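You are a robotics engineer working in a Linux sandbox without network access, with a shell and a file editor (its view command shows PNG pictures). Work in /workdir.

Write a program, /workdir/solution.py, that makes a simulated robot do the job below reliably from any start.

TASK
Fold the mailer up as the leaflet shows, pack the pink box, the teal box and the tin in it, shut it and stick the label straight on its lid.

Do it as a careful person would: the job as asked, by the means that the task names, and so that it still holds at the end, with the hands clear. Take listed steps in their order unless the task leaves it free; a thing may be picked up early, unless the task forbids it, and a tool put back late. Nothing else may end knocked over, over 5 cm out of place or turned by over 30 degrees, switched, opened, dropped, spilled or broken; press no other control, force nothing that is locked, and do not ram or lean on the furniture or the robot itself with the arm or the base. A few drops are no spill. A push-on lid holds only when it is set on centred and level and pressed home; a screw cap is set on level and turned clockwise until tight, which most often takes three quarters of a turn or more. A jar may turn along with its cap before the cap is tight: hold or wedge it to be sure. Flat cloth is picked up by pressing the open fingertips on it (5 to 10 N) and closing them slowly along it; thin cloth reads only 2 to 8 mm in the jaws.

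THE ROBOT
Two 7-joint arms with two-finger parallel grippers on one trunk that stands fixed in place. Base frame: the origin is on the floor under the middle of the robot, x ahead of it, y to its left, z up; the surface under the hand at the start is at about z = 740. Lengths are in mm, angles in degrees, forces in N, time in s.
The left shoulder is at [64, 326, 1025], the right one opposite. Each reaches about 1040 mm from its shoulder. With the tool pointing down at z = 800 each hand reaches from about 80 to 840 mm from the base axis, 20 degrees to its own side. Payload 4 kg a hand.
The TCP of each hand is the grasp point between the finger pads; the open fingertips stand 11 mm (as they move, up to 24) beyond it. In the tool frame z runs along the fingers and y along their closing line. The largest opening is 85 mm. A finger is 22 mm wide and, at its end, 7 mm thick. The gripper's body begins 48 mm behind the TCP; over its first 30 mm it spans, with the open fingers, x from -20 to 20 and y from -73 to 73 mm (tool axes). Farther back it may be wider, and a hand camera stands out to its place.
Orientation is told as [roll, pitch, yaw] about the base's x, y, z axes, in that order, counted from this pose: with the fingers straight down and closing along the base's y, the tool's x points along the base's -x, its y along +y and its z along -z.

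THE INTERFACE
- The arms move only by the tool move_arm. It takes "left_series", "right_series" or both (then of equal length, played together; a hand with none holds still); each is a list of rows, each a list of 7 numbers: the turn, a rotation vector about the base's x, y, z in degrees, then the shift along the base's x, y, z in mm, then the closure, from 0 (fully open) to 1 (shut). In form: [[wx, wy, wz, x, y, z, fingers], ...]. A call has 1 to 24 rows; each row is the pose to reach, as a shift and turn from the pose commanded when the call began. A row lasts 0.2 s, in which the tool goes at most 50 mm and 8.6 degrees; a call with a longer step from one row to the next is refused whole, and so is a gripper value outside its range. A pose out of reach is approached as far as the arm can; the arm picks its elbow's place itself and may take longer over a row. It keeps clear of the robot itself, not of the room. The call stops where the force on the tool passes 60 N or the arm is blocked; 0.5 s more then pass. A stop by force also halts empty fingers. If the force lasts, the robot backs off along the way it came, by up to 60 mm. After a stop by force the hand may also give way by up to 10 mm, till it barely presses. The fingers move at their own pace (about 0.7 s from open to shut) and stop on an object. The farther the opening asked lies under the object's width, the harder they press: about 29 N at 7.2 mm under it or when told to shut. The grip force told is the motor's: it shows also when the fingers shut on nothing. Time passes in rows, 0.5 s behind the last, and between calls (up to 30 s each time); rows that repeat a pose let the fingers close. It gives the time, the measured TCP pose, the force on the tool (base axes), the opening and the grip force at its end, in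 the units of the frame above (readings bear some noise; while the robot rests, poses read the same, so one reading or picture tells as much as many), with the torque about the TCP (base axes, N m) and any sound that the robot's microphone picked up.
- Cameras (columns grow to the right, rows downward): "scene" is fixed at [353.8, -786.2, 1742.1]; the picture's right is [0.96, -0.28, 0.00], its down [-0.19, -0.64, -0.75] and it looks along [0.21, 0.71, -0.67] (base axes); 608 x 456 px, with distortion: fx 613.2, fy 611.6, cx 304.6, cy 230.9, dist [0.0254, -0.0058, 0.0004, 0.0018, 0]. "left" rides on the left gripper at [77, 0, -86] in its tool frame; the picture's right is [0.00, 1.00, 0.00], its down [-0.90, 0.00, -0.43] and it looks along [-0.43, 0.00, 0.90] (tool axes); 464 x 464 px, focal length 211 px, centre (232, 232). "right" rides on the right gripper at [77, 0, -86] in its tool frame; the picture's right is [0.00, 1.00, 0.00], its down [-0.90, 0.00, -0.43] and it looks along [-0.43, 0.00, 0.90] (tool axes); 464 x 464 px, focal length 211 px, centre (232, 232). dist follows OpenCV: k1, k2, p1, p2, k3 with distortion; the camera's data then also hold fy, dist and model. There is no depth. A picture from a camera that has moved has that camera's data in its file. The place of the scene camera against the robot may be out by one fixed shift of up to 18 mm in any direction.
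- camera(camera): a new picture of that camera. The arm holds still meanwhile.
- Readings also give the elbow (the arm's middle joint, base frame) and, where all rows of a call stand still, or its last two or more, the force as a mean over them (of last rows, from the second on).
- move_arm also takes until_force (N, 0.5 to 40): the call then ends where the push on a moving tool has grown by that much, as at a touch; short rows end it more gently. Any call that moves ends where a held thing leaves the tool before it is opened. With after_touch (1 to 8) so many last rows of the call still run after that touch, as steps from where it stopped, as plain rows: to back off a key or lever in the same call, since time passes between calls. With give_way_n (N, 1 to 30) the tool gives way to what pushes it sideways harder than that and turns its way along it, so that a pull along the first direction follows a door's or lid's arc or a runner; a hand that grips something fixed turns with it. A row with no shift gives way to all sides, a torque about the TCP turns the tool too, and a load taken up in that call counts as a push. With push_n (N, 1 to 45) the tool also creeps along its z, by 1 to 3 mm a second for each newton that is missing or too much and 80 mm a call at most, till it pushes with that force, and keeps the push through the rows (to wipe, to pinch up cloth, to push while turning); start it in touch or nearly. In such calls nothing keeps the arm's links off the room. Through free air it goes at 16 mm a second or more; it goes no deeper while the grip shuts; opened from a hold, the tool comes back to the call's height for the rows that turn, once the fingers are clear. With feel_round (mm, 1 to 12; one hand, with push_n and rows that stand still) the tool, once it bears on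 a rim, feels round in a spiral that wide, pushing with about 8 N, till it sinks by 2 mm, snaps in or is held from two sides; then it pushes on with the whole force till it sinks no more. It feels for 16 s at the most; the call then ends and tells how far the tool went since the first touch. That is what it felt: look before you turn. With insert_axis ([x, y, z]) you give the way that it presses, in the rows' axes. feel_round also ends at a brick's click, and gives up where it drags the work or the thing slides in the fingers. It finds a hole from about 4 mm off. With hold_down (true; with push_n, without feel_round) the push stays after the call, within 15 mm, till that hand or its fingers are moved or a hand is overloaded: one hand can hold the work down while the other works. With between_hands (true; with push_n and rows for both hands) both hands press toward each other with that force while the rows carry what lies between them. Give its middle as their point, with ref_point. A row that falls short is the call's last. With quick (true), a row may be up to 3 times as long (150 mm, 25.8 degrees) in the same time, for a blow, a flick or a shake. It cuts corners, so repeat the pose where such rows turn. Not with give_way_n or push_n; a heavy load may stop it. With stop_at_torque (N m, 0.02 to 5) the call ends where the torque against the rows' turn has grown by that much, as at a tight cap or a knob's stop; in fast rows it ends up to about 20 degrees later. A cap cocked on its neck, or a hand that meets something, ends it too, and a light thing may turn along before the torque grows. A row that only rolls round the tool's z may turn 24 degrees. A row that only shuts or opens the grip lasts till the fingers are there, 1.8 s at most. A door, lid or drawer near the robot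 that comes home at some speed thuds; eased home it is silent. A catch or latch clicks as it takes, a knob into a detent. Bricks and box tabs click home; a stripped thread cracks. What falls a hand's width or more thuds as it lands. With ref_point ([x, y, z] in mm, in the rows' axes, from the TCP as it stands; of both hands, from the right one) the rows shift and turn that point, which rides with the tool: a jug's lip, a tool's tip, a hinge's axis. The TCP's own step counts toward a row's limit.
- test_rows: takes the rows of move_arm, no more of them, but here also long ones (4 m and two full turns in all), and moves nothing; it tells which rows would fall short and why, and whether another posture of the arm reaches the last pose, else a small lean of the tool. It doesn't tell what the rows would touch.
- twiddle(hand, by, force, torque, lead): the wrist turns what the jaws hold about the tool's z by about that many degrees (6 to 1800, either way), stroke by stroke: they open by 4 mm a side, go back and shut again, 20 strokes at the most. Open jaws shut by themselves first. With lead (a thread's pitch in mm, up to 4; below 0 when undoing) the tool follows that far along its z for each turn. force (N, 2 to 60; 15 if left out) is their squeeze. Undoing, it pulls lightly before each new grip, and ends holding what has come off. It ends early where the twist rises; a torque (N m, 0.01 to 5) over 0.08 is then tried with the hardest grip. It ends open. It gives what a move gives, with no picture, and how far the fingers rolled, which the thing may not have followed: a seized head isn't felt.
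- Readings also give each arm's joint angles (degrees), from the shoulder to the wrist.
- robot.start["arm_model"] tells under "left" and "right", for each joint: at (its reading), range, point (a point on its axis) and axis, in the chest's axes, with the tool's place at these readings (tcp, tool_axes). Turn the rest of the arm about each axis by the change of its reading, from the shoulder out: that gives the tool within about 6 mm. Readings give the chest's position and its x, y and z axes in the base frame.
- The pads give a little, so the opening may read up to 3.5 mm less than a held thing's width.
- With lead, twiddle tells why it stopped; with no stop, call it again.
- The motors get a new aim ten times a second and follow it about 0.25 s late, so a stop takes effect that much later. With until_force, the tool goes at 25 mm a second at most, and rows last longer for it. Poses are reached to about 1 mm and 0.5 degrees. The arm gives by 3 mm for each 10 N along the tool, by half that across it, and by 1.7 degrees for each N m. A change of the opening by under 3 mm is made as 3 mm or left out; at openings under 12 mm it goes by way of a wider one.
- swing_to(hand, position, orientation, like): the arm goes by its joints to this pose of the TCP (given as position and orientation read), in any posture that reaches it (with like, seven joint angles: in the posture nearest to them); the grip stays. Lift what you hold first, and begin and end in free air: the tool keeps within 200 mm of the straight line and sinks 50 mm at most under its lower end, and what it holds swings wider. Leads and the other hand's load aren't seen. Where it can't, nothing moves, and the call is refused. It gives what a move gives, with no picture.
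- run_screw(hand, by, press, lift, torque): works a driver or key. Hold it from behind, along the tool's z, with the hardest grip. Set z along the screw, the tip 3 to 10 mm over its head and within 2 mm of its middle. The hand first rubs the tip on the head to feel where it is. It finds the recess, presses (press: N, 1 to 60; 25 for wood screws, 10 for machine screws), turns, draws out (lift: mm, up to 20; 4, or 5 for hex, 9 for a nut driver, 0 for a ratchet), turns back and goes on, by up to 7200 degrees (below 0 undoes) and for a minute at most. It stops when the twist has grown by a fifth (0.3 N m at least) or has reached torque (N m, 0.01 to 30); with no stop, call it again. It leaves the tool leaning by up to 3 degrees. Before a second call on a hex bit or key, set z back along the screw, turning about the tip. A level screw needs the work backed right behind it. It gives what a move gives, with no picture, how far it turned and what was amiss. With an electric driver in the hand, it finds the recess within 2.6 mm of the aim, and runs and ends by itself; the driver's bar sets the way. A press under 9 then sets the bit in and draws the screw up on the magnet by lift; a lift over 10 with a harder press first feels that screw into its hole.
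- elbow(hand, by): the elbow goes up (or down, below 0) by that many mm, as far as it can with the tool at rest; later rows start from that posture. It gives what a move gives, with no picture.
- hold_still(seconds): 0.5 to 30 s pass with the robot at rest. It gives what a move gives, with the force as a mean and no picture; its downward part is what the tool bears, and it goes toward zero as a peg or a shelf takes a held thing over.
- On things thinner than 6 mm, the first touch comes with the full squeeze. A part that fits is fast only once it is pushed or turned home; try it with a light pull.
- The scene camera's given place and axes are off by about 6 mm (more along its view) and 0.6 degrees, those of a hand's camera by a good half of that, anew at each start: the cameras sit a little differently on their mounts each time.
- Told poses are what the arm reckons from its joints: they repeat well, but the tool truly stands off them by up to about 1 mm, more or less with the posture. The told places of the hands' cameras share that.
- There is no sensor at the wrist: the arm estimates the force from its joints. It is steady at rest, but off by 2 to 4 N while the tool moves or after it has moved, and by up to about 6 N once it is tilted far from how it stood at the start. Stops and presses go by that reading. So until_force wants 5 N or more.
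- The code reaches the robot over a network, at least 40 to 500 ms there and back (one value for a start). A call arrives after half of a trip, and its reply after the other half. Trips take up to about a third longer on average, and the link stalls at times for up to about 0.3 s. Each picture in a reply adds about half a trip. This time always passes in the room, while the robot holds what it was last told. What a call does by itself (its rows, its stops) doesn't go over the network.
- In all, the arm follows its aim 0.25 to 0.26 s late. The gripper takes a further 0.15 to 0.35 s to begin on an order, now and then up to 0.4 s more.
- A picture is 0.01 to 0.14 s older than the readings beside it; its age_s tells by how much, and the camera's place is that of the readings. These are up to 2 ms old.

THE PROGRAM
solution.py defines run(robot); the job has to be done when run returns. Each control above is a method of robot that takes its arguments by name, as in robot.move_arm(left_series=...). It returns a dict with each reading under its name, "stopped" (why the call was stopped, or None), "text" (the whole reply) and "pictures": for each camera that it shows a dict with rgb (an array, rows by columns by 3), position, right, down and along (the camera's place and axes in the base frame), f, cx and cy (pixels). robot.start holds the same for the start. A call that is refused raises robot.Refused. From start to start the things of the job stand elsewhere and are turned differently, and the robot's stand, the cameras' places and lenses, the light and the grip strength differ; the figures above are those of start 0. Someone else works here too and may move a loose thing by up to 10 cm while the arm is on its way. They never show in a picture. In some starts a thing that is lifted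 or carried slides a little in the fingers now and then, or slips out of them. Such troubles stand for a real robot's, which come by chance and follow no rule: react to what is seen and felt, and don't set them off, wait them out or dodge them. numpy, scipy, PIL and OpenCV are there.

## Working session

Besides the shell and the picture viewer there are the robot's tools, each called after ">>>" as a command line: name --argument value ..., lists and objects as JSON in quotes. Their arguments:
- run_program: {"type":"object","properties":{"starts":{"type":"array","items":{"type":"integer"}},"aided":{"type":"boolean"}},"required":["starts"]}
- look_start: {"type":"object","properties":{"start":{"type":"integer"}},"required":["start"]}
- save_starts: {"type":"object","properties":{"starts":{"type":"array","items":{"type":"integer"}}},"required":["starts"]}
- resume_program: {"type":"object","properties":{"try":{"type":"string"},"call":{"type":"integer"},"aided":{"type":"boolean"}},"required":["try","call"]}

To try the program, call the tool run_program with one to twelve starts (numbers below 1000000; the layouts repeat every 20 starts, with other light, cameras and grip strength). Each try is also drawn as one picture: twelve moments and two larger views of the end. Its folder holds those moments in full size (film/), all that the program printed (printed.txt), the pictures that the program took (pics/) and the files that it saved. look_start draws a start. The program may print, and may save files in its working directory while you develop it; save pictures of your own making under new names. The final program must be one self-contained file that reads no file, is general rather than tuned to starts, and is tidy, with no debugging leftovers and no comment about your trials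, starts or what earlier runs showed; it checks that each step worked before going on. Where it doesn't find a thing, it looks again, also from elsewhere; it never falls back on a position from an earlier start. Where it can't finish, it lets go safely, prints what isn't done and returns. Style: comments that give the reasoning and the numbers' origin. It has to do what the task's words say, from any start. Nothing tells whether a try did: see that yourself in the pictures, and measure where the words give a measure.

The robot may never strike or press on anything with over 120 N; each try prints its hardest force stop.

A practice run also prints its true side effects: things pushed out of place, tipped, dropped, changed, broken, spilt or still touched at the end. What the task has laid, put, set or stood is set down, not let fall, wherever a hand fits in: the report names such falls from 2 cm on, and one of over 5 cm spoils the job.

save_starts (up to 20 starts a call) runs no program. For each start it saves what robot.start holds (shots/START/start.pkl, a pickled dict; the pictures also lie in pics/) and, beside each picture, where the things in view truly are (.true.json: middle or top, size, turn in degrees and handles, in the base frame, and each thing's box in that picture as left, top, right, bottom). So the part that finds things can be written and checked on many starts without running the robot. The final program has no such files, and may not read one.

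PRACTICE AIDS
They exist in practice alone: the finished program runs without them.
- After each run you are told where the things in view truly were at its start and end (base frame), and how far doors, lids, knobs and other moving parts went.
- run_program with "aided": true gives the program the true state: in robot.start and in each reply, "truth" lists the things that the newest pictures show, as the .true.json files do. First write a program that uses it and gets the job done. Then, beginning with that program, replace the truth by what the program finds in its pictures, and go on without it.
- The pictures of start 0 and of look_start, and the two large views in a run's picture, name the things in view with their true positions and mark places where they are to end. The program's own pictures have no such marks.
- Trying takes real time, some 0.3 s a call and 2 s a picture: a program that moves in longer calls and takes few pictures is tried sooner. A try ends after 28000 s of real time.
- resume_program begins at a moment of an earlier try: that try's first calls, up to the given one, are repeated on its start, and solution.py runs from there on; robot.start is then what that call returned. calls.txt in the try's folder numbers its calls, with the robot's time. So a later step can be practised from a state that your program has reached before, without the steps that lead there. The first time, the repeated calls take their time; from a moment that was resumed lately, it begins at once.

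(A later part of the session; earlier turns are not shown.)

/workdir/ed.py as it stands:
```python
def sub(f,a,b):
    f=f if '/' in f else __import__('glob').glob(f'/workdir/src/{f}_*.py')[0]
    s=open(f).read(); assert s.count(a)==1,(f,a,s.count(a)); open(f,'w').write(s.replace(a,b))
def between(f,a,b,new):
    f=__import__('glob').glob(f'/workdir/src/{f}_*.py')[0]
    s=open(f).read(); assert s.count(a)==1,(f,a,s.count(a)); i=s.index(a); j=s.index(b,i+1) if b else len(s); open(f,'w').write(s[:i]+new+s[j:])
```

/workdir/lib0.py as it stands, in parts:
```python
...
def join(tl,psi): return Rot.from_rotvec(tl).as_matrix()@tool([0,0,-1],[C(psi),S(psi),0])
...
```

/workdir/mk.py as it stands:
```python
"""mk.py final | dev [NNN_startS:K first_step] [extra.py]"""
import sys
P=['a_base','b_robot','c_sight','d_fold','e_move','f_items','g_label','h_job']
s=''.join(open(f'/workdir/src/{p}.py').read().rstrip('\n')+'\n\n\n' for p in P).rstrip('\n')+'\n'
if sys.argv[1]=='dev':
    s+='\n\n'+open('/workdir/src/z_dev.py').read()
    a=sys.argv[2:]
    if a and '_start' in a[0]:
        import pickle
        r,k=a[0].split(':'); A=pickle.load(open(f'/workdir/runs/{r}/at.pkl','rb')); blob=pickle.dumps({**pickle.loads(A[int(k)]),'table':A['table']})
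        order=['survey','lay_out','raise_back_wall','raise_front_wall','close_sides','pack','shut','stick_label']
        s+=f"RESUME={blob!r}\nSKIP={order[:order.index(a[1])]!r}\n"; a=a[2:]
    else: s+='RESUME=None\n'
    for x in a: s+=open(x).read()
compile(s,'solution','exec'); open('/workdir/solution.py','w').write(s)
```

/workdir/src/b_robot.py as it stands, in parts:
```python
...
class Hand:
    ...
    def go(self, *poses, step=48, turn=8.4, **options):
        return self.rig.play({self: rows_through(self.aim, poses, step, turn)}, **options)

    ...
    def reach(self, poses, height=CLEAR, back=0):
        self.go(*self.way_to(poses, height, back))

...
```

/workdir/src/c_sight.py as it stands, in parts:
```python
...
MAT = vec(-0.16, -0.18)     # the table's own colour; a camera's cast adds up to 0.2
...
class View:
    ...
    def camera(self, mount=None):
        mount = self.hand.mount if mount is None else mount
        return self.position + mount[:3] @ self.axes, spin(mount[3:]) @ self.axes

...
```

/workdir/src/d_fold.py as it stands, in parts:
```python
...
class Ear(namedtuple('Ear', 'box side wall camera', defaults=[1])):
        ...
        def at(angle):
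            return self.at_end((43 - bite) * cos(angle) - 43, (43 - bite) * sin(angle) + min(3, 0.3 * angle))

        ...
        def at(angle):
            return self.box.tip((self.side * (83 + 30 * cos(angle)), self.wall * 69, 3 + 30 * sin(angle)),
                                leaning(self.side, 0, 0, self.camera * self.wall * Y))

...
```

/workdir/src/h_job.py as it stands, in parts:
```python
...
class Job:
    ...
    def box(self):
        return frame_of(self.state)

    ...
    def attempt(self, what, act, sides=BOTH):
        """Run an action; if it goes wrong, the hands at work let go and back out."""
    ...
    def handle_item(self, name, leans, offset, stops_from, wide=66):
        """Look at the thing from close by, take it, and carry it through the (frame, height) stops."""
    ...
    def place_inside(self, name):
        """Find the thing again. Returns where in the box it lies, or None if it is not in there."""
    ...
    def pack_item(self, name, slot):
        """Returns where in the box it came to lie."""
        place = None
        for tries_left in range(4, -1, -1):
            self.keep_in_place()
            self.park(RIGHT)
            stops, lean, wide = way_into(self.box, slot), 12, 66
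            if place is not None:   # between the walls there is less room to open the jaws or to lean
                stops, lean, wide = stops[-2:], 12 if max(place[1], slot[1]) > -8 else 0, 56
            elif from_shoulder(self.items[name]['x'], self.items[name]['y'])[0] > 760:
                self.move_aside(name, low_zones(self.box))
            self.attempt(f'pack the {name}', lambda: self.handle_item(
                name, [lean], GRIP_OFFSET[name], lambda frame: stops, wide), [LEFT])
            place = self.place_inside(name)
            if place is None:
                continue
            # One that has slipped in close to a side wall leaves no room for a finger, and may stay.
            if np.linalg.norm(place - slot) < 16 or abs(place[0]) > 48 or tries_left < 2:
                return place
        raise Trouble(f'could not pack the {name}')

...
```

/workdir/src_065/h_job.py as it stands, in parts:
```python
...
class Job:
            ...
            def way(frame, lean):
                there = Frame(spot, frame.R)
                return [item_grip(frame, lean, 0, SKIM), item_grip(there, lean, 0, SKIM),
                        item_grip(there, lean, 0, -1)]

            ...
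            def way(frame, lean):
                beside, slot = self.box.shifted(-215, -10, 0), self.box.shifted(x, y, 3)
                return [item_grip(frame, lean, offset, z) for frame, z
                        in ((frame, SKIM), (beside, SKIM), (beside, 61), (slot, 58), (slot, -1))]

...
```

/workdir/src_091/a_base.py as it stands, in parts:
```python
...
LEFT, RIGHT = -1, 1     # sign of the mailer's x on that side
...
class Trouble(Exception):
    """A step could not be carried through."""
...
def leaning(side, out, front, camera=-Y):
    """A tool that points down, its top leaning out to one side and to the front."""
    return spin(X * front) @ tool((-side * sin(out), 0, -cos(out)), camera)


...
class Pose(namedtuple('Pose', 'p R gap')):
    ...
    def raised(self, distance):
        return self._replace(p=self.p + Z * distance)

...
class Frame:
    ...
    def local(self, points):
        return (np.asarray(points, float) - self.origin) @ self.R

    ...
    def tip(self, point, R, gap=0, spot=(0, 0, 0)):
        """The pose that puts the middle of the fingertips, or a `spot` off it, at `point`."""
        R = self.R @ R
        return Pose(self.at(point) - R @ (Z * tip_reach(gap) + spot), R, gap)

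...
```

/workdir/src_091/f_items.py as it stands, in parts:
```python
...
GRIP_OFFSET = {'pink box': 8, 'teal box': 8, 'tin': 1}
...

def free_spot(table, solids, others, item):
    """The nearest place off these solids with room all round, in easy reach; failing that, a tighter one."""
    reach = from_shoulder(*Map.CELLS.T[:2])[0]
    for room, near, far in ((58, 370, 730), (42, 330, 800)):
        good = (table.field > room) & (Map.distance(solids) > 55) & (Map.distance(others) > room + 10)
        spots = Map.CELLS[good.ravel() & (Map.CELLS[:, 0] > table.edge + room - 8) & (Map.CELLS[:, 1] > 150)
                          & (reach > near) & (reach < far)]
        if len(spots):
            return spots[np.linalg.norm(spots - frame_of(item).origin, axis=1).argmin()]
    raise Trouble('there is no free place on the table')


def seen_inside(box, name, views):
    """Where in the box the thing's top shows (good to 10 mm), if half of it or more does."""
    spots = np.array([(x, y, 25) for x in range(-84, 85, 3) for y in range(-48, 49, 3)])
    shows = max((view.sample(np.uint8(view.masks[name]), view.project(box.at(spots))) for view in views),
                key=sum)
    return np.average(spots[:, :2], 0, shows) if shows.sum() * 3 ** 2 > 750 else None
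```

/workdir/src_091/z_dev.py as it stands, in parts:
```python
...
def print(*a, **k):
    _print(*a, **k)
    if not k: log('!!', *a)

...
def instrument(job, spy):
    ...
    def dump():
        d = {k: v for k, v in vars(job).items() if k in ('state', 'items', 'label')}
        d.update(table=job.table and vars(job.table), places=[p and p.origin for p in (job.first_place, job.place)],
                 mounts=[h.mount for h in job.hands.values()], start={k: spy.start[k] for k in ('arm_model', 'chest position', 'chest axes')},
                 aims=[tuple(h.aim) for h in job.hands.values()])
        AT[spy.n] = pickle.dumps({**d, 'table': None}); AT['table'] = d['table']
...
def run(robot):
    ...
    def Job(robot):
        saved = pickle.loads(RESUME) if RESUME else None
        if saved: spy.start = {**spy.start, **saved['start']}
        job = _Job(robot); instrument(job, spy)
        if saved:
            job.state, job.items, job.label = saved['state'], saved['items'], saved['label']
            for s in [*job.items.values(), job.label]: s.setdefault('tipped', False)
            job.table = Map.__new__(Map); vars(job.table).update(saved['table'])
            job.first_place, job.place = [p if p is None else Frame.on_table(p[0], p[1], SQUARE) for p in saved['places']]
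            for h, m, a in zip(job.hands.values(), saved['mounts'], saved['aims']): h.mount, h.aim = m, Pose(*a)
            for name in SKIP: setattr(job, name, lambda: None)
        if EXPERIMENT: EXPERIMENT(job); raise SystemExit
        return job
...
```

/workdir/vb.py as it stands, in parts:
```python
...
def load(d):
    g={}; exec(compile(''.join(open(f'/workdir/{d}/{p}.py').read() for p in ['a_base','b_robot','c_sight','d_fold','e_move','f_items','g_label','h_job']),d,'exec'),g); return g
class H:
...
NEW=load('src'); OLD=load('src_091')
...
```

>>> resume_program --try "091_start325" --call 256 --aided true

```text
start 325: the program ran to its end; ended at 827 s after 27 calls; force stops 0; side effects: none; picture: runs/101_start325/film.png
truly, at the start (base frame, mm): mailer middle [597.0, 107.0, 741.0], turned -145.0 degrees; pink box middle [592.0, 330.0, 752.0], turned -145.0 degrees; mailer inside top [599.0, 104.0, 743.0], turned -145.0 degrees; teal box middle [666.0, 384.0, 752.0], turned -28.0 degrees; tin middle [482.0, 245.0, 750.0], turned 82.0 degrees; label middle [529.0, -360.0, 816.0], turned -113.0 degrees; clear hood middle [533.0, 535.0, 768.0], turned -90.0 degrees; rose gold name plate middle [683.0, 462.0, 760.0], turned -90.0 degrees; mailer right inner wall middle [456.0, 7.0, 741.0], turned to 0.0 degrees (shut 90.0, open 0.0); mailer right wall top middle [478.0, 23.0, 741.0], turned to 0.0 degrees (shut 90.0, open 0.0); mailer right back ear middle [548.0, -16.0, 741.0], turned to 0.0 degrees (shut 90.0, open 0.0); white gold name plate middle [683.0, 510.0, 760.0], turned -90.0 degrees; mailer right outer wall middle [501.0, 39.0, 741.0], turned to -0.0 degrees (shut 90.0, open 0.0); slotted strip middle [683.0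, 510.0, 747.0], turned -90.0 degrees; mailer right lid wing middle [601.0, -70.0, 741.0], turned to 0.0 degrees (shut 90.0, open 0.0); yellow gold name plate middle [683.0, 558.0, 760.0], turned -90.0 degrees
truly, at the end (base frame, mm): mailer middle [599.0, -123.0, 741.0], turned -92.0 degrees; pink box middle [625.0, -159.0, 755.0], turned 178.0 degrees; mailer inside top [603.0, -123.0, 743.0], turned -92.0 degrees; teal box middle [628.0, -61.0, 755.0], turned -91.0 degrees; tin middle [585.0, -82.0, 753.0], turned 69.0 degrees; label middle [529.0, -360.0, 816.0], turned -113.0 degrees; mailer tuck flap middle [610.0, -123.0, 900.0], turned to 0.2 degrees (shut 90.0, open 0.0); mailer lid middle [634.0, -124.0, 836.0], turned to 20.6 degrees (shut 90.0, open 0.0); mailer right lid wing middle [614.0, -203.0, 831.0], turned to 97.8 degrees (shut 90.0, open 0.0); mailer right wall top middle [596.0, -213.0, 791.0], turned to 89.3 degrees (shut 90.0, open 0.0); mailer left lid wing middle [620.0, -44.0, 831.0], turned to 97.5 degrees (shut 90.0, open 0.0); mailer front wall middle [550.0, -121.0, 766.0], turned to 89.4 degrees (shut 90.0, open 0.0); mailer right inner wall middle [596.0, -209.0, 767.0], turned to 89.8 degrees (shut 90.0, open 0.0); mailer back wall middle [649.0, -125.0, 766.0], turned to 89.0 degrees (shut 90.0, open 0.0); mailer right outer wall middle [596.0, -216.0, 766.0], turned to 89.4 degrees (shut 90.0, open 0.0); mailer left wall top middle [602.0, -33.0, 791.0], turned to 90.3 degrees (shut 90.0, open 0.0)
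truly, parts that move: mailer right inner wall turns from 90 (shut) to 0 (open) degrees: 0 at the start, 0 to 89.8 on the way, 89.8 at the end; mailer right wall top turns from 90 (shut) to 0 (open) degrees: 0 at the start, 0 to 89.6 on the way, 89.3 at the end; mailer right back ear turns from 90 (shut) to 0 (open) degrees: 0 at the start, 0 to 0 on the way, 0 at the end; mailer right outer wall turns from 90 (shut) to 0 (open) degrees: -0 at the start, -0 to 89.4 on the way, 89.4 at the end; mailer right lid wing turns from 90 (shut) to 0 (open) degrees: 0 at the start, 0 to 98.1 on the way, 97.8 at the end; mailer tuck flap turns from 90 (shut) to 0 (open) degrees: 0.2 at the start, 0.1 to 4.8 on the way, 0.2 at the end; mailer left lid wing turns from 90 (shut) to 0 (open) degrees: 97.2 at the start, 97.2 to 101.2 on the way, 97.5 at the end; mailer lid turns from 90 (shut) to 0 (open) degrees: 0.6 at the start, 0.6 to 51.4 on the way, 20.6 at the end
teal box [-54.94419249  16.14486371]
True [-52.  15.  68.] [ 1.9 -0.3  0.2]
[ 1.8 -0.1 -0.1]
teal box [584.0, -139.0] -93.0 [8.6, 1.1, 97.5, 97.9] {'pink': (35.0, 14.0, 15.0, 0), 'teal': (-63.0, 19.0, 15.0, 0), 'tin': (-61.0, -25.0, 13.0, 0)}
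tin [-61.46828918 -20.24409256]
True [-61. -24.  26.] [ 1.6 -1.2  2.6]
[0.5 1.5 3.6]
tin [584.0, -139.0] -93.0 [8.6, 1.1, 97.5, 97.9] {'pink': (35.0, 14.0, 15.0, 0), 'teal': (-63.0, 19.0, 15.0, 0), 'tin': (-41.0, -24.0, 13.0, 0)}
pink box [31.42076795 10.96725099]
True [34. 12. 57.] [-0.5  0.5  5.9]
[-1.1 -2.7  7.2]
pink box [599.0, -123.0] -92.0 [20.6, 0.2, 97.5, 97.8] {'pink': (35.0, 27.0, 15.0, 0), 'teal': (-63.0, 27.0, 15.0, 0), 'tin': (-40.0, -15.0, 13.0, 0)}
```

```bash
cd /workdir && cat > t36.py <<'EOF'
from vb import *
g=NEW; np.set_printoptions(precision=0,suppress=True,linewidth=170)
import glob
for run in sorted(glob.glob('runs/085_*')+glob.glob('runs/090_*')):
    S=pickle.load(open(run+'/shots.pkl','rb')); A=pickle.load(open(run+'/at.pkl','rb')); at=pickle.loads(A[min(k for k in A if k!='table')])
    h=H('left',at['mounts'][0]); g['View'](S[2]['pic'],h); out=[]
    for i,s in enumerate(S):
        name=next((n for n in g['ITEMS'] if 'pack the '+n==s['tag']),None)
        if name and 'state' in s and s['cam']=='left':
            v=g['View'](s['pic'],h); box=g['frame_of'](s['state']); p=g['seen_inside'](box,name,[v])
            f=g['sightings'](g['SHAPES'][name],[v],3)
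            out.append(f"{name[:3]} {p} {f and box.local(g['frame_of'](f[0]).origin)[:2]}")
    print(run[-3:],' | '.join(out))
EOF
python3 t36.py
```

```text
200 pin [41. 16.] [47. 20.] | tea [-51.  17.] [-48.  22.] | tin [ -5. -17.] [  1. -14.]
201 pin [42. 18.] [48. 23.] | tea [-46.  19.] [-45.  21.] | tin [ -2. -15.] [  3. -13.]
202 pin [41. 16.] [46. 21.] | tea [-49.  18.] [] | tin [ -5. -18.] [  1. -14.]
203 pin [44. 21.] [50. 24.] | tea [-47.  18.] [] | tin [ -0. -15.] [  0. -17.]
204 pin [42. 15.] [47. 20.] | tea [-48.  20.] [-47.  26.] | tin [ -3. -16.] [  3. -11.]
205 pin [44. 18.] [49. 23.] | tea [-48.  20.] [-46.  25.] | tin [ -3. -15.] [  1. -13.]
206 pin [43. 18.] [50. 23.] | tea [-49.  18.] [-48.  24.] | tin [ -4. -14.] [ -2. -14.]
207 pin [43. 17.] [49. 22.] | tea [-47.  18.] [-45.  24.] | tin [ -4. -14.] [  1. -14.]
208 pin [42. 17.] [48. 21.] | tea [-49.  18.] [-48.  22.] | tin [ -4. -16.] [ -0. -15.]
209 pin [41. 19.] [48. 24.] | tea [-46.  20.] [-46.  24.] | tin [ -1. -16.] [  0. -13.]
115 pin [43. 16.] [49. 20.] | tea [-46.  18.] [] | tin [ -3. -15.] [  3. -15.]
200 pin [42. 15.] [48. 20.] | tea None [-254.  171.] | tea [-49.  18.] [-47.  22.] | tin [ -5. -16.] []
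214 pin [43. 16.] [48. 20.] | tea [-47.  17.] [] | tin [ -2. -12.] [  2. -13.]
217 pin [42. 16.] [47. 20.] | tea [-48.  18.] [] | tin [ -2. -14.] [  2. -13.]
```

```bash
cd /workdir && python3 - <<'EOF'
from ed import *
sub('f','''    """Where in the box the thing's top shows (good to 10 mm), if half of it or more does."""
''','''    """Where in the box the thing lies (good to 4 mm), if half of its top or more shows.

    Its sides show as well, which draws the mean 3 mm toward the left hand's camera.
    """
''')
sub('f',"np.average(spots[:, :2], 0, shows) if","np.average(spots[:, :2], 0, shows) + (3, 0) if")
sub('f','''def free_spot(''','''def slide_inward(hand, box, place):
    """Next to a side wall there is no room for a finger: the fingertips draw the thing along by its top."""
    over = box.tip((place[0], np.clip(place[1], -20, 15), 70), leaning(LEFT, 0, 12))
    hand.reach([over, over.raised(-55)])
    hand.go(over.raised(-55), until_force=10)
    pressed = hand.aim.raised(-3)
    slid = pressed._replace(p=pressed.p + box.R[:, 0] * (np.sign(place[0]) * 42 - place[0]))
    hand.go(pressed, slid, step=4)
    hand.go(slid.raised(90))


def free_spot(''')
between('h',"            self.attempt(f'pack the {name}'","        raise Trouble(f'could not pack the {name}')",'''            went_well = self.attempt(f'pack the {name}', lambda: self.handle_item(
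                name, [lean], GRIP_OFFSET[name], lambda frame: stops, wide), [LEFT])
            place = self.place_inside(name)
            if place is not None and abs(place[0]) > 52:    # the lid's wing comes down at 75 to 82
                self.attempt(f'slide the {name} inward',
                             lambda: slide_inward(self.hands[LEFT], self.box, place), [LEFT])
                went_well, place = False, self.place_inside(name)
            # A thing that has slipped in is taken again and set down square, out of the others' way.
            if place is not None and (went_well and np.linalg.norm(place - slot) < 10 or tries_left < 2):
                return place
''')
EOF
sed -n '/def place_inside/,/def shut/p' src/h_job.py; cat x_slip.py; grep -l "pack the" runs/08[0-9]*/printed.txt runs/09*/printed.txt | xargs grep -H "pack" | cut -c1-170
```

```text
    def place_inside(self, name):
        """Find the thing again. Returns where in the box it lies, or None if it is not in there."""
        views = self.look([LEFT])
        place = seen_inside(self.box, name, views)
        if place is None:
            self.items[name] = self.find_item(name, views)
            place = self.box.local(frame_of(self.items[name]).origin)[:2]
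        if (np.abs(place) < (85, 48)).all():
            x, y, _ = self.box.at((*place, 0))
            self.items[name] = {'x': x, 'y': y, 'yaw': self.state['yaw'], 'z': 3, 'tipped': False}
            return place

    def pack_item(self, name, slot):
        """Returns where in the box it came to lie."""
        place = None
        for tries_left in range(4, -1, -1):
            self.keep_in_place()
            self.park(RIGHT)
            stops, lean, wide = way_into(self.box, slot), 12, 66
            if place is not None:   # between the walls there is less room to open the jaws or to lean
                stops, lean, wide = stops[-2:], 12 if max(place[1], slot[1]) > -8 else 0, 56
            elif from_shoulder(self.items[name]['x'], self.items[name]['y'])[0] > 760:
                self.move_aside(name, low_zones(self.box))
            went_well = self.attempt(f'pack the {name}', lambda: self.handle_item(
                name, [lean], GRIP_OFFSET[name], lambda frame: stops, wide), [LEFT])
            place = self.place_inside(name)
            if place is not None and abs(place[0]) > 52:    # the lid's wing comes down at 75 to 82
                self.attempt(f'slide the {name} inward',
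                             lambda: slide_inward(self.hands[LEFT], self.box, place), [LEFT])
                went_well, place = False, self.place_inside(name)
            # A thing that has slipped in is taken again and set down square, out of the others' way.
            if place is not None and (went_well and np.linalg.norm(place - slot) < 10 or tries_left < 2):
                return place
        raise Trouble(f'could not pack the {name}')

    def pack(self):
        pink_at = self.pack_item('pink box', BOX_SLOTS[RIGHT])
        self.pack_item('teal box', BOX_SLOTS[LEFT if pink_at[0] > 0 else RIGHT])
        self.pack_item('tin', TIN_SLOT)

    def shut(self):
def slipping(drops):
    def EXPERIMENT(job):
        global carry_item
        c0=carry_item
        def carry(hand,name,grip,way,wide):
            if name not in drops: return c0(hand,name,grip,way,wide)
            x=drops.pop(name); hand.go(grip.opened(wide).backed(45),grip.opened(wide),*[grip]*5)
            a,b=way[2],way[3]; xa,xb=[job.box.local(p.p)[0] for p in (a,b)]
            at=a._replace(p=a.p+(b.p-a.p)*(x-xa)/(xb-xa))
            hand.go(*way[:3],at,*[at.opened(60)]*4); raise Trouble('let go on purpose')
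        carry_item=carry
        l0=job.look
        def look(*a,**k):
            r=l0(*a,**k); log('     ',*[f"{n[:4]} {job.box.local(t['centre']).round()} yaw {t['yaw']:.0f} tilt {t.get('tilt')}" for n in ITEMS for t in [TRUTH.get(n)] if t and t['n']>=job.rig.robot.n-1]); return r
        job.look=look
        try: job.pack(); job.shut()
        except Trouble as e: log('STOP',e)
    return EXPERIMENT
runs/090_start200/printed.txt:While trying to pack the teal box: the left hand missed the teal box (its jaws read 0.0 mm)
runs/090_start200/printed.txt:The mailer is folded, packed, shut and labelled.
runs/091_start320/printed.txt:While trying to pack the tin: stopped in row 10 (left hand): the held thing left the tool; the commanded pose is now the measured one
runs/091_start320/printed.txt:While trying to pack the tin: stopped in row 6 (left hand): the held thing left the tool; the commanded pose is now the measured one
runs/091_start320/printed.txt:The mailer is folded, packed, shut and labelled.
runs/091_start329/printed.txt:Stopped: the pink box is not to be seen. Not done: lay the blank out, raise the back wall, raise the front wall, close the sides, pack the t
```

```bash
cd /workdir && python3 mk.py dev
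```

```text
(no output)
```

>>> run_program --starts '[325,329,1098,1044,1026,1076]'

```text
start 325: the program ran to its end; ended at 1002 s after 340 calls; force stops 0; side effects: none; picture: runs/102_start325/film.png
truly, at the start (base frame, mm): mailer middle [597.0, 107.0, 741.0], turned -145.0 degrees; pink box middle [592.0, 330.0, 752.0], turned -145.0 degrees; mailer inside top [599.0, 104.0, 743.0], turned -145.0 degrees; teal box middle [666.0, 384.0, 752.0], turned -28.0 degrees; tin middle [482.0, 245.0, 750.0], turned 82.0 degrees; label middle [529.0, -360.0, 816.0], turned -113.0 degrees; clear hood middle [533.0, 535.0, 768.0], turned -90.0 degrees; rose gold name plate middle [683.0, 462.0, 760.0], turned -90.0 degrees; mailer right inner wall middle [456.0, 7.0, 741.0], turned to 0.0 degrees (shut 90.0, open 0.0); mailer right wall top middle [478.0, 23.0, 741.0], turned to 0.0 degrees (shut 90.0, open 0.0); mailer right back ear middle [548.0, -16.0, 741.0], turned to 0.0 degrees (shut 90.0, open 0.0); white gold name plate middle [683.0, 510.0, 760.0], turned -90.0 degrees; mailer right outer wall middle [501.0, 39.0, 741.0], turned to -0.0 degrees (shut 90.0, open 0.0); slotted strip middle [683.0, 510.0, 747.0], turned -90.0 degrees; mailer right lid wing middle [601.0, -70.0, 741.0], turned to 0.0 degrees (shut 90.0, open 0.0); yellow gold name plate middle [683.0, 558.0, 760.0], turned -90.0 degrees
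truly, at the end (base frame, mm): mailer middle [572.0, 19.0, 741.0], turned -88.0 degrees; mailer inside top [576.0, 19.0, 743.0], turned -88.0 degrees; label middle [575.0, 0.0, 790.0], turned -88.0 degrees; label feeder middle [577.0, -381.0, 777.0], turned -113.0 degrees; clear hood middle [533.0, 535.0, 768.0], turned -90.0 degrees; rose gold name plate middle [683.0, 462.0, 760.0], turned -90.0 degrees; mailer left wall top middle [570.0, 109.0, 790.0], turned to 91.0 degrees (shut 90.0, open 0.0); mailer left outer wall middle [570.0, 113.0, 766.0], turned to 89.4 degrees (shut 90.0, open 0.0); white gold name plate middle [683.0, 510.0, 760.0], turned -90.0 degrees; mailer left inner wall middle [570.0, 106.0, 767.0], turned to 88.1 degrees (shut 90.0, open 0.0); slotted strip middle [683.0, 510.0, 747.0], turned -90.0 degrees; mailer right wall top middle [575.0, -71.0, 790.0], turned to 90.6 degrees (shut 90.0, open 0.0); yellow gold name plate middle [683.0, 558.0, 760.0], turned -90.0 degrees; mailer right outer wall middle [575.0, -74.0, 766.0], turned to 89.4 degrees (shut 90.0, open 0.0); mailer right inner wall middle [575.0, -67.0, 767.0], turned to 88.5 degrees (shut 90.0, open 0.0); mailer right lid wing middle [575.0, -61.0, 771.0], turned to 97.5 degrees (shut 90.0, open 0.0)
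truly, parts that move: mailer right inner wall turns from 90 (shut) to 0 (open) degrees: 0 at the start, 0 to 109.1 on the way, 88.5 at the end; mailer right wall top turns from 90 (shut) to 0 (open) degrees: 0 at the start, 0 to 98.4 on the way, 90.6 at the end; mailer right back ear turns from 90 (shut) to 0 (open) degrees: 0 at the start, -76.3 to 143.6 on the way, 89.4 at the end; mailer right outer wall turns from 90 (shut) to 0 (open) degrees: -0 at the start, -0 to 90.5 on the way, 89.4 at the end; mailer right lid wing turns from 90 (shut) to 0 (open) degrees: 0 at the start, -0.3 to 172 on the way, 97.5 at the end; mailer right front ear turns from 90 (shut) to 0 (open) degrees: -0 at the start, -77.8 to 148.7 on the way, 89.4 at the end; mailer front wall turns from 90 (shut) to 0 (open) degrees: 0 at the start, -0.7 to 160.5 on the way, 89.2 at the end; mailer left front ear turns from 90 (shut) to 0 (open) degrees: -0 at the start, -77.9 to 145.4 on the way, 89.4 at the end
The mailer is folded, packed, shut and labelled.

start 329: the program ran to its end; ended at 998 s after 348 calls; force stops 0; side effects: none; picture: runs/102_start329/film.png
truly, at the start (base frame, mm): mailer middle [627.0, -57.0, 741.0], turned -85.0 degrees; pink box middle [533.0, 268.0, 752.0], turned 130.0 degrees; mailer inside top [631.0, -57.0, 743.0], turned -85.0 degrees; teal box middle [754.0, 178.0, 752.0], turned -117.0 degrees; tin middle [618.0, 244.0, 750.0], turned -143.0 degrees; label middle [741.0, -336.0, 816.0], turned -104.0 degrees; mailer left inner wall middle [611.0, 115.0, 741.0], turned to 0.0 degrees (shut 90.0, open 0.0); mailer right front ear middle [564.0, -175.0, 741.0], turned to -0.0 degrees (shut 90.0, open 0.0); mailer left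 wall top middle [614.0, 88.0, 741.0], turned to 0.0 degrees (shut 90.0, open 0.0); mailer left front ear middle [544.0, 47.0, 741.0], turned to -0.0 degrees (shut 90.0, open 0.0); mailer right outer wall middle [637.0, -175.0, 741.0], turned to -0.0 degrees (shut 90.0, open 0.0); mailer right wall top middle [640.0, -203.0, 741.0], turned to 0.0 degrees (shut 90.0, open 0.0); mailer left outer wall middle [616.0, 60.0, 741.0], turned to -0.0 degrees (shut 90.0, open 0.0); mailer front wall middle [553.0, -64.0, 741.0], turned to 0.0 degrees (shut 90.0, open 0.0); mailer right inner wall middle [642.0, -230.0, 741.0], turned to 0.0 degrees (shut 90.0, open 0.0); mailer left back ear middle [689.0, 60.0, 741.0], turned to 0.0 degrees (shut 90.0, open 0.0)
truly, at the end (base frame, mm): mailer middle [573.0, 30.0, 741.0], turned -88.0 degrees; mailer inside top [577.0, 30.0, 743.0], turned -88.0 degrees; label middle [577.0, 12.0, 790.0], turned -87.0 degrees; mailer left wall top middle [570.0, 120.0, 790.0], turned to 93.7 degrees (shut 90.0, open 0.0); mailer left outer wall middle [569.0, 123.0, 766.0], turned to 89.4 degrees (shut 90.0, open 0.0); mailer left inner wall middle [570.0, 116.0, 766.0], turned to 85.5 degrees (shut 90.0, open 0.0); mailer left lid wing middle [570.0, 110.0, 771.0], turned to 97.6 degrees (shut 90.0, open 0.0); mailer right wall top middle [577.0, -60.0, 791.0], turned to 90.5 degrees (shut 90.0, open 0.0); mailer right outer wall middle [577.0, -64.0, 766.0], turned to 89.4 degrees (shut 90.0, open 0.0); label feeder middle [793.0, -348.0, 777.0], turned -104.0 degrees; mailer right inner wall middle [577.0, -56.0, 767.0], turned to 88.7 degrees (shut 90.0, open 0.0); mailer lid middle [574.0, 30.0, 788.0], turned to 91.5 degrees (shut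 90.0, open 0.0); mailer front wall middle [523.0, 28.0, 766.0], turned to 89.2 degrees (shut 90.0, open 0.0); mailer tuck flap middle [526.0, 28.0, 765.0], turned to 88.0 degrees (shut 90.0, open 0.0)
truly, parts that move: mailer left inner wall turns from 90 (shut) to 0 (open) degrees: 0 at the start, 0 to 109.6 on the way, 85.5 at the end; mailer right front ear turns from 90 (shut) to 0 (open) degrees: -0 at the start, -78 to 150 on the way, 89.4 at the end; mailer left wall top turns from 90 (shut) to 0 (open) degrees: 0 at the start, -0.7 to 98 on the way, 93.7 at the end; mailer left front ear turns from 90 (shut) to 0 (open) degrees: -0 at the start, -78.1 to 147.9 on the way, 89.4 at the end; mailer right outer wall turns from 90 (shut) to 0 (open) degrees: -0 at the start, -0 to 90.5 on the way, 89.4 at the end; mailer right wall top turns from 90 (shut) to 0 (open) degrees: 0 at the start, 0 to 98.4 on the way, 90.5 at the end; mailer left outer wall turns from 90 (shut) to 0 (open) degrees: -0 at the start, -0.1 to 90.5 on the way, 89.4 at the end; mailer front wall turns from 90 (shut) to 0 (open) degrees: 0 at the start, 0 to 160.6 on the way, 89.2 at the end
The mailer is folded, packed, shut and labelled.

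start 1098: the program ran to its end; ended at 883 s after 324 calls; force stops 0; side effects: none; picture: runs/102_start1098/film.png
truly, at the start (base frame, mm): mailer middle [630.0, -2.0, 741.0], turned -86.0 degrees; pink box middle [584.0, 373.0, 752.0], turned -131.0 degrees; mailer inside top [634.0, -2.0, 743.0], turned -86.0 degrees; teal box middle [775.0, 326.0, 752.0], turned -16.0 degrees; tin middle [676.0, 306.0, 750.0], turned -158.0 degrees; label middle [673.0, -331.0, 816.0], turned -74.0 degrees; mailer right front ear middle [565.0, -118.0, 741.0], turned to -0.0 degrees (shut 90.0, open 0.0); mailer right wall top middle [640.0, -148.0, 741.0], turned to 0.0 degrees (shut 90.0, open 0.0); mailer right outer wall middle [638.0, -120.0, 741.0], turned to -0.0 degrees (shut 90.0, open 0.0); mailer right inner wall middle [642.0, -175.0, 741.0], turned to 0.0 degrees (shut 90.0, open 0.0); mailer front wall middle [556.0, -7.0, 741.0], turned to 0.0 degrees (shut 90.0, open 0.0); mailer left inner wall middle [618.0, 170.0, 741.0], turned to 0.0 degrees (shut 90.0, open 0.0); mailer left front ear middle [550.0, 103.0, 741.0], turned to -0.0 degrees (shut 90.0, open 0.0); mailer left wall top middle [620.0, 143.0, 741.0], turned to 0.0 degrees (shut 90.0, open 0.0); mailer right back ear middle [710.0, -108.0, 741.0], turned to 0.0 degrees (shut 90.0, open 0.0); mailer left outer wall middle [622.0, 115.0, 741.0], turned to -0.0 degrees (shut 90.0, open 0.0)
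truly, at the end (base frame, mm): mailer middle [576.0, 31.0, 741.0], turned -90.0 degrees; mailer inside top [580.0, 31.0, 743.0], turned -90.0 degrees; label middle [578.0, 13.0, 790.0], turned -89.0 degrees; mailer left wall top middle [577.0, 121.0, 790.0], turned to 92.3 degrees (shut 90.0, open 0.0); label feeder middle [724.0, -316.0, 777.0], turned -74.0 degrees; mailer left outer wall middle [577.0, 124.0, 766.0], turned to 89.4 degrees (shut 90.0, open 0.0); mailer left inner wall middle [577.0, 117.0, 767.0], turned to 86.8 degrees (shut 90.0, open 0.0); mailer right wall top middle [576.0, -60.0, 790.0], turned to 91.2 degrees (shut 90.0, open 0.0); clear hood middle [633.0, 635.0, 768.0], turned -90.0 degrees; mailer right outer wall middle [576.0, -63.0, 766.0], turned to 89.4 degrees (shut 90.0, open 0.0); mailer right inner wall middle [576.0, -56.0, 767.0], turned to 87.9 degrees (shut 90.0, open 0.0); mailer right lid wing middle [577.0, -49.0, 771.0], turned to 98.0 degrees (shut 90.0, open 0.0); mailer lid middle [577.0, 31.0, 788.0], turned to 91.5 degrees (shut 90.0, open 0.0); mailer front wall middle [526.0, 31.0, 766.0], turned to 89.3 degrees (shut 90.0, open 0.0); mailer tuck flap middle [529.0, 31.0, 765.0], turned to 88.0 degrees (shut 90.0, open 0.0)
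truly, parts that move: mailer right front ear turns from 90 (shut) to 0 (open) degrees: -0 at the start, -78.2 to 148.3 on the way, 89.4 at the end; mailer right wall top turns from 90 (shut) to 0 (open) degrees: 0 at the start, 0 to 98.4 on the way, 91.2 at the end; mailer right outer wall turns from 90 (shut) to 0 (open) degrees: -0 at the start, -0 to 90.5 on the way, 89.4 at the end; mailer right inner wall turns from 90 (shut) to 0 (open) degrees: 0 at the start, 0 to 109.4 on the way, 87.9 at the end; mailer front wall turns from 90 (shut) to 0 (open) degrees: 0 at the start, -1 to 160.6 on the way, 89.3 at the end; mailer left inner wall turns from 90 (shut) to 0 (open) degrees: 0 at the start, 0 to 109 on the way, 86.8 at the end; mailer left front ear turns from 90 (shut) to 0 (open) degrees: -0 at the start, -78.3 to 147.1 on the way, 89.4 at the end; mailer left wall top turns from 90 (shut) to 0 (open) degrees: 0 at the start, -0.6 to 95.7 on the way, 92.3 at the end
The mailer is folded, packed, shut and labelled.

start 1044: the program ran to its end; ended at 1036 s after 375 calls; force stops 0; side effects: none; picture: runs/102_start1044/film.png
truly, at the start (base frame, mm): mailer middle [565.0, -38.0, 741.0], turned -178.0 degrees; pink box middle [448.0, 281.0, 752.0], turned 91.0 degrees; mailer inside top [565.0, -42.0, 743.0], turned -178.0 degrees; teal box middle [720.0, 140.0, 752.0], turned 52.0 degrees; tin middle [565.0, 289.0, 750.0], turned 179.0 degrees; label middle [569.0, -350.0, 816.0], turned -126.0 degrees; mailer right lid wing middle [470.0, -189.0, 741.0], turned to 0.0 degrees (shut 90.0, open 0.0); mailer right back ear middle [456.0, -114.0, 741.0], turned to 0.0 degrees (shut 90.0, open 0.0); mailer right wall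 top middle [419.0, -43.0, 741.0], turned to -0.0 degrees (shut 90.0, open 0.0); mailer right outer wall middle [447.0, -42.0, 741.0], turned to -0.0 degrees (shut 90.0, open 0.0); mailer right inner wall middle [392.0, -44.0, 741.0], turned to -0.0 degrees (shut 90.0, open 0.0); mailer lid middle [570.0, -184.0, 741.0], turned to -0.0 degrees (shut 90.0, open 0.0); mailer back wall middle [567.0, -112.0, 741.0], turned to -0.0 degrees (shut 90.0, open 0.0); mailer tuck flap middle [572.0, -253.0, 741.0], turned to -0.0 degrees (shut 90.0, open 0.0); mailer right front ear middle [451.0, 31.0, 741.0], turned to -0.0 degrees (shut 90.0, open 0.0); mailer front wall middle [562.0, 36.0, 741.0], turned to 0.0 degrees (shut 90.0, open 0.0)
truly, at the end (base frame, mm): mailer middle [549.0, -4.0, 741.0], turned -92.0 degrees; mailer inside top [553.0, -4.0, 743.0], turned -92.0 degrees; label middle [550.0, -24.0, 790.0], turned -92.0 degrees; clear hood middle [533.0, 485.0, 768.0], turned -90.0 degrees; label feeder middle [613.0, -381.0, 777.0], turned -126.0 degrees; rose gold name plate middle [683.0, 412.0, 760.0], turned -90.0 degrees; white gold name plate middle [683.0, 460.0, 760.0], turned -90.0 degrees; mailer right wall top middle [546.0, -94.0, 790.0], turned to 91.3 degrees (shut 90.0, open 0.0); slotted strip middle [683.0, 460.0, 747.0], turned -90.0 degrees; mailer left wall top middle [551.0, 86.0, 791.0], turned to 90.3 degrees (shut 90.0, open 0.0); yellow gold name plate middle [683.0, 508.0, 760.0], turned -90.0 degrees; mailer right outer wall middle [546.0, -97.0, 766.0], turned to 89.4 degrees (shut 90.0, open 0.0); mailer right inner wall middle [546.0, -90.0, 767.0], turned to 87.9 degrees (shut 90.0, open 0.0); mailer right lid wing middle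 [547.0, -84.0, 771.0], turned to 96.6 degrees (shut 90.0, open 0.0); mailer left outer wall middle [551.0, 90.0, 766.0], turned to 89.4 degrees (shut 90.0, open 0.0); mailer left inner wall middle [551.0, 82.0, 767.0], turned to 88.9 degrees (shut 90.0, open 0.0)
truly, parts that move: mailer right lid wing turns from 90 (shut) to 0 (open) degrees: 0 at the start, -0.4 to 172 on the way, 96.6 at the end; mailer right back ear turns from 90 (shut) to 0 (open) degrees: 0 at the start, -77.4 to 148.2 on the way, 89.4 at the end; mailer right wall top turns from 90 (shut) to 0 (open) degrees: -0 at the start, -0 to 98.4 on the way, 91.3 at the end; mailer right outer wall turns from 90 (shut) to 0 (open) degrees: -0 at the start, -0 to 90.5 on the way, 89.4 at the end; mailer right inner wall turns from 90 (shut) to 0 (open) degrees: -0 at the start, -0 to 109.5 on the way, 87.9 at the end; mailer lid turns from 90 (shut) to 0 (open) degrees: -0 at the start, -1 to 91.5 on the way, 91.5 at the end; mailer back wall turns from 90 (shut) to 0 (open) degrees: -0 at the start, -0 to 162.2 on the way, 91.3 at the end; mailer tuck flap turns from 90 (shut) to 0 (open) degrees: -0 at the start, -0 to 117.2 on the way, 88 at the end
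The mailer is folded, packed, shut and labelled.

start 1026: the program ran to its end; ended at 1074 s after 342 calls; force stops 0; side effects: none; picture: runs/102_start1026/film.png
truly, at the start (base frame, mm): mailer middle [663.0, 52.0, 741.0], turned 107.0 degrees; pink box middle [662.0, 356.0, 752.0], turned -25.0 degrees; mailer inside top [659.0, 51.0, 743.0], turned 107.0 degrees; teal box middle [792.0, 213.0, 752.0], turned 173.0 degrees; tin middle [535.0, 251.0, 750.0], turned 46.0 degrees; label middle [730.0, -201.0, 816.0], turned -99.0 degrees; mailer right inner wall middle [612.0, 217.0, 741.0], turned to 0.0 degrees (shut 90.0, open 0.0); mailer left lid wing middle [551.0, -86.0, 741.0], turned to 0.0 degrees (shut 90.0, open 0.0); mailer right wall top middle [620.0, 192.0, 741.0], turned to 0.0 degrees (shut 90.0, open 0.0); mailer right back ear middle [561.0, 137.0, 741.0], turned to 0.0 degrees (shut 90.0, open 0.0); mailer right outer wall middle [628.0, 165.0, 741.0], turned to -0.0 degrees (shut 90.0, open 0.0); mailer left back ear middle [626.0, -75.0, 741.0], turned to 0.0 degrees (shut 90.0, open 0.0); mailer right lid wing middle [493.0, 104.0, 741.0], turned to 0.0 degrees (shut 90.0, open 0.0); mailer tuck flap middle [457.0, -11.0, 741.0], turned to -0.0 degrees (shut 90.0, open 0.0); clear hood middle [583.0, 585.0, 768.0], turned -90.0 degrees; mailer lid middle [523.0, 9.0, 741.0], turned to -0.0 degrees (shut 90.0, open 0.0)
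truly, at the end (base frame, mm): mailer middle [574.0, -10.0, 741.0], turned -91.0 degrees; mailer inside top [578.0, -10.0, 743.0], turned -91.0 degrees; label middle [576.0, -29.0, 790.0], turned -91.0 degrees; mailer right wall top middle [573.0, -100.0, 791.0], turned to 90.1 degrees (shut 90.0, open 0.0); mailer right outer wall middle [573.0, -104.0, 766.0], turned to 89.4 degrees (shut 90.0, open 0.0); mailer left wall top middle [575.0, 80.0, 790.0], turned to 90.8 degrees (shut 90.0, open 0.0); mailer right inner wall middle [573.0, -97.0, 767.0], turned to 89.1 degrees (shut 90.0, open 0.0); mailer right lid wing middle [573.0, -90.0, 771.0], turned to 97.6 degrees (shut 90.0, open 0.0); mailer left outer wall middle [575.0, 83.0, 766.0], turned to 89.4 degrees (shut 90.0, open 0.0); mailer left inner wall middle [575.0, 76.0, 767.0], turned to 88.3 degrees (shut 90.0, open 0.0); label feeder middle [782.0, -209.0, 777.0], turned -99.0 degrees; slotted strip middle [733.0, 560.0, 747.0], turned -90.0 degrees; mailer lid middle [574.0, -10.0, 788.0], turned to 91.5 degrees (shut 90.0, open 0.0); mailer front wall middle [524.0, -10.0, 766.0], turned to 89.3 degrees (shut 90.0, open 0.0); mailer tuck flap middle [527.0, -10.0, 765.0], turned to 88.0 degrees (shut 90.0, open 0.0)
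truly, parts that move: mailer right inner wall turns from 90 (shut) to 0 (open) degrees: 0 at the start, 0 to 110 on the way, 89.1 at the end; mailer left lid wing turns from 90 (shut) to 0 (open) degrees: 0 at the start, -0.2 to 172 on the way, 97.5 at the end; mailer right wall top turns from 90 (shut) to 0 (open) degrees: 0 at the start, 0 to 98.4 on the way, 90.1 at the end; mailer right back ear turns from 90 (shut) to 0 (open) degrees: 0 at the start, -76.9 to 145.7 on the way, 89.4 at the end; mailer right outer wall turns from 90 (shut) to 0 (open) degrees: -0 at the start, -0 to 90.5 on the way, 89.4 at the end; mailer left back ear turns from 90 (shut) to 0 (open) degrees: 0 at the start, -76.9 to 137.2 on the way, 89.4 at the end; mailer right lid wing turns from 90 (shut) to 0 (open) degrees: 0 at the start, -0.3 to 172 on the way, 97.6 at the end; mailer tuck flap turns from 90 (shut) to 0 (open) degrees: -0 at the start, -0 to 117.8 on the way, 88 at the end
The mailer is folded, packed, shut and labelled.

start 1076: the program ran to its end; ended at 854 s after 326 calls; force stops 0; side effects: none; picture: runs/102_start1076/film.png
truly, at the start (base frame, mm): mailer middle [603.0, -157.0, 741.0], turned -113.0 degrees; pink box middle [615.0, 128.0, 752.0], turned 86.0 degrees; mailer inside top [607.0, -159.0, 743.0], turned -113.0 degrees; teal box middle [767.0, 229.0, 752.0], turned 98.0 degrees; tin middle [566.0, 347.0, 750.0], turned 155.0 degrees; label middle [709.0, -400.0, 816.0], turned -114.0 degrees; mailer right front ear middle [493.0, -231.0, 741.0], turned to -0.0 degrees (shut 90.0, open 0.0); mailer right outer wall middle [557.0, -266.0, 741.0], turned to -0.0 degrees (shut 90.0, open 0.0); mailer right wall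 top middle [546.0, -292.0, 741.0], turned to 0.0 degrees (shut 90.0, open 0.0); mailer right inner wall middle [536.0, -317.0, 741.0], turned to 0.0 degrees (shut 90.0, open 0.0); mailer front wall middle [535.0, -129.0, 741.0], turned to 0.0 degrees (shut 90.0, open 0.0); mailer right back ear middle [626.0, -288.0, 741.0], turned to 0.0 degrees (shut 90.0, open 0.0); mailer left front ear middle [579.0, -27.0, 741.0], turned to -0.0 degrees (shut 90.0, open 0.0); mailer left inner wall middle [670.0, 2.0, 741.0], turned to 0.0 degrees (shut 90.0, open 0.0); mailer back wall middle [671.0, -186.0, 741.0], turned to -0.0 degrees (shut 90.0, open 0.0); mailer left wall top middle [660.0, -23.0, 741.0], turned to 0.0 degrees (shut 90.0, open 0.0)
truly, at the end (base frame, mm): mailer middle [574.0, 0.0, 741.0], turned -89.0 degrees; mailer inside top [578.0, 0.0, 743.0], turned -89.0 degrees; label middle [576.0, -18.0, 790.0], turned -89.0 degrees; clear hood middle [583.0, 535.0, 768.0], turned -90.0 degrees; mailer right wall top middle [576.0, -90.0, 790.0], turned to 93.5 degrees (shut 90.0, open 0.0); mailer left wall top middle [572.0, 90.0, 790.0], turned to 93.1 degrees (shut 90.0, open 0.0); mailer right outer wall middle [576.0, -94.0, 766.0], turned to 89.4 degrees (shut 90.0, open 0.0); mailer left outer wall middle [572.0, 93.0, 766.0], turned to 89.4 degrees (shut 90.0, open 0.0); label feeder middle [757.0, -422.0, 777.0], turned -114.0 degrees; rose gold name plate middle [733.0, 462.0, 760.0], turned -90.0 degrees; mailer right inner wall middle [576.0, -87.0, 766.0], turned to 85.6 degrees (shut 90.0, open 0.0); mailer left inner wall middle [572.0, 86.0, 766.0], turned to 86.1 degrees (shut 90.0, open 0.0); mailer right lid wing middle [576.0, -80.0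, 771.0], turned to 96.5 degrees (shut 90.0, open 0.0); white gold name plate middle [733.0, 510.0, 760.0], turned -90.0 degrees; slotted strip middle [733.0, 510.0, 747.0], turned -90.0 degrees; yellow gold name plate middle [733.0, 558.0, 760.0], turned -90.0 degrees
truly, parts that move: mailer right front ear turns from 90 (shut) to 0 (open) degrees: -0 at the start, -78 to 149.9 on the way, 89.4 at the end; mailer right outer wall turns from 90 (shut) to 0 (open) degrees: -0 at the start, -0 to 90.5 on the way, 89.4 at the end; mailer right wall top turns from 90 (shut) to 0 (open) degrees: 0 at the start, 0 to 98.4 on the way, 93.5 at the end; mailer right inner wall turns from 90 (shut) to 0 (open) degrees: 0 at the start, 0 to 108.6 on the way, 85.6 at the end; mailer front wall turns from 90 (shut) to 0 (open) degrees: 0 at the start, -0.2 to 160.6 on the way, 89.3 at the end; mailer right back ear turns from 90 (shut) to 0 (open) degrees: 0 at the start, -76.9 to 144.6 on the way, 89.4 at the end; mailer left front ear turns from 90 (shut) to 0 (open) degrees: -0 at the start, -78.1 to 149 on the way, 89.4 at the end; mailer left inner wall turns from 90 (shut) to 0 (open) degrees: 0 at the start, 0 to 110.1 on the way, 86.1 at the end
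The mailer is folded, packed, shut and labelled.
```

```bash
cd /workdir && python3 sm.py 102 | cut -c1-220; grep -h "== pack" runs/102_*/log.txt; K=$(grep "== pack" runs/102_start325/log.txt | sed 's/.*#\([0-9]*\).*/\1/'); (cat x_slip.py; echo "EXPERIMENT=slipping({'pink box':-60,'teal box':-62,'tin':-58})") > x_.py; python3 mk.py dev 102_start325:$K pack x_.py; echo $K
```

```text
[102_start325] DONE ['end 339 1001.5'] minq=0.72 maxerr=0 sw=17 clicks=2 [' on lid 575,2,-88 ( ([20.3, 0.8, 0. ]),  (0.6))']
    ear left (-1,-1,1) 11/11 | refused swing_to it found no way there; nothing moved | ear left (-1,-1,1) 4/4 | stop #265 stopped in row 3 (left hand): the held thing left the tool; the commanded pose is now the measured
[102_start329] DONE ['end 348 997.3'] minq=0.81 maxerr=0 sw=14 clicks=2 [' on lid 575,12,-87 ( ([19. , 1.1, 0. ]),  (0.5))']
    ear left (-1,1,1) 8/8 | ear left (-1,-1,1) 3/3 | stop #272 stopped in row 3 (left hand): the held thing left the tool; the commanded pose is now the measured one [] | stop #286 stopped in row 3 (left hand): the held 
[102_start1026] DONE ['end 342 1074.2'] minq=0.78 maxerr=0 sw=18 clicks=2 [' on lid 574,-28,-91 ( ([20.1, 1.1, 0. ]),  (-0.2))']
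    ear left (1,1,1) 33/33 | ear left (-1,-1,1) 4/4 | stop #275 stopped in row 3 (left hand): the held thing left the tool; the commanded pose is now the measured one [] | stop #289 stopped in row 3 (left hand): the held
[102_start1044] DONE ['end 375 1035.5'] minq=0.69 maxerr=0 sw=22 clicks=2 [' on lid 548,-22,-93 ( ([19.1, 0.3, 0. ]),  (-1.4))']
    ear left (-1,-1,1) 18/18 | ear left (-1,-1,1) 2/2 | stop #288 stopped in row 3 (left hand): the held thing left the tool; the commanded pose is now the measured one [] | stop #302 stopped in row 3 (left hand): the he
[102_start1076] DONE ['end 326 853.7'] minq=0.75 maxerr=0 sw=13 clicks=2 [' on lid 577,-17,-90 ( ([18.7, 0.9, 0. ]),  (-0.8))']
    ear left (-1,-1,1) 12/12 | ear left (-1,-1,1) 4/4 | stop #259 stopped in row 3 (left hand): the held thing left the tool; the commanded pose is now the measured one [] | stop #273 stopped in row 3 (left hand): the he
[102_start1098] DONE ['end 324 883.3'] minq=0.66 maxerr=0 sw=16 clicks=2 [' on lid 578,13,-89 ( ([19.9, 0.7, 0. ]),  (1.2))']
    ear left (-1,1,1) 7/7 | ear left (-1,-1,1) 2/2 | stop #255 stopped in row 3 (left hand): the held thing left the tool; the commanded pose is now the measured one [] | stop #269 stopped in row 3 (left hand): the held 
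== pack () #202 t=663
== pack () #215 t=628
== pack () #188 t=516
== pack () #184 t=532
== pack () #198 t=621
== pack () #201 t=591
198
```

```bash
cd /workdir && python3 - <<'EOF'
from ed import *
sub('/workdir/src/z_dev.py',"aims=[tuple(h.aim) for h in job.hands.values()])","aims=[tuple(h.aim) for h in job.hands.values()], looks=[h.table_look for h in job.hands.values()])")
sub('/workdir/src/z_dev.py',"            for name in SKIP:","            for h, l in zip(job.hands.values(), saved.get('looks', [(MAT, 140)] * 2)): h.table_look = l\n            for name in SKIP:")
EOF
python3 mk.py dev 102_start325:198 pack x_.py
```

```text
(no output)
```

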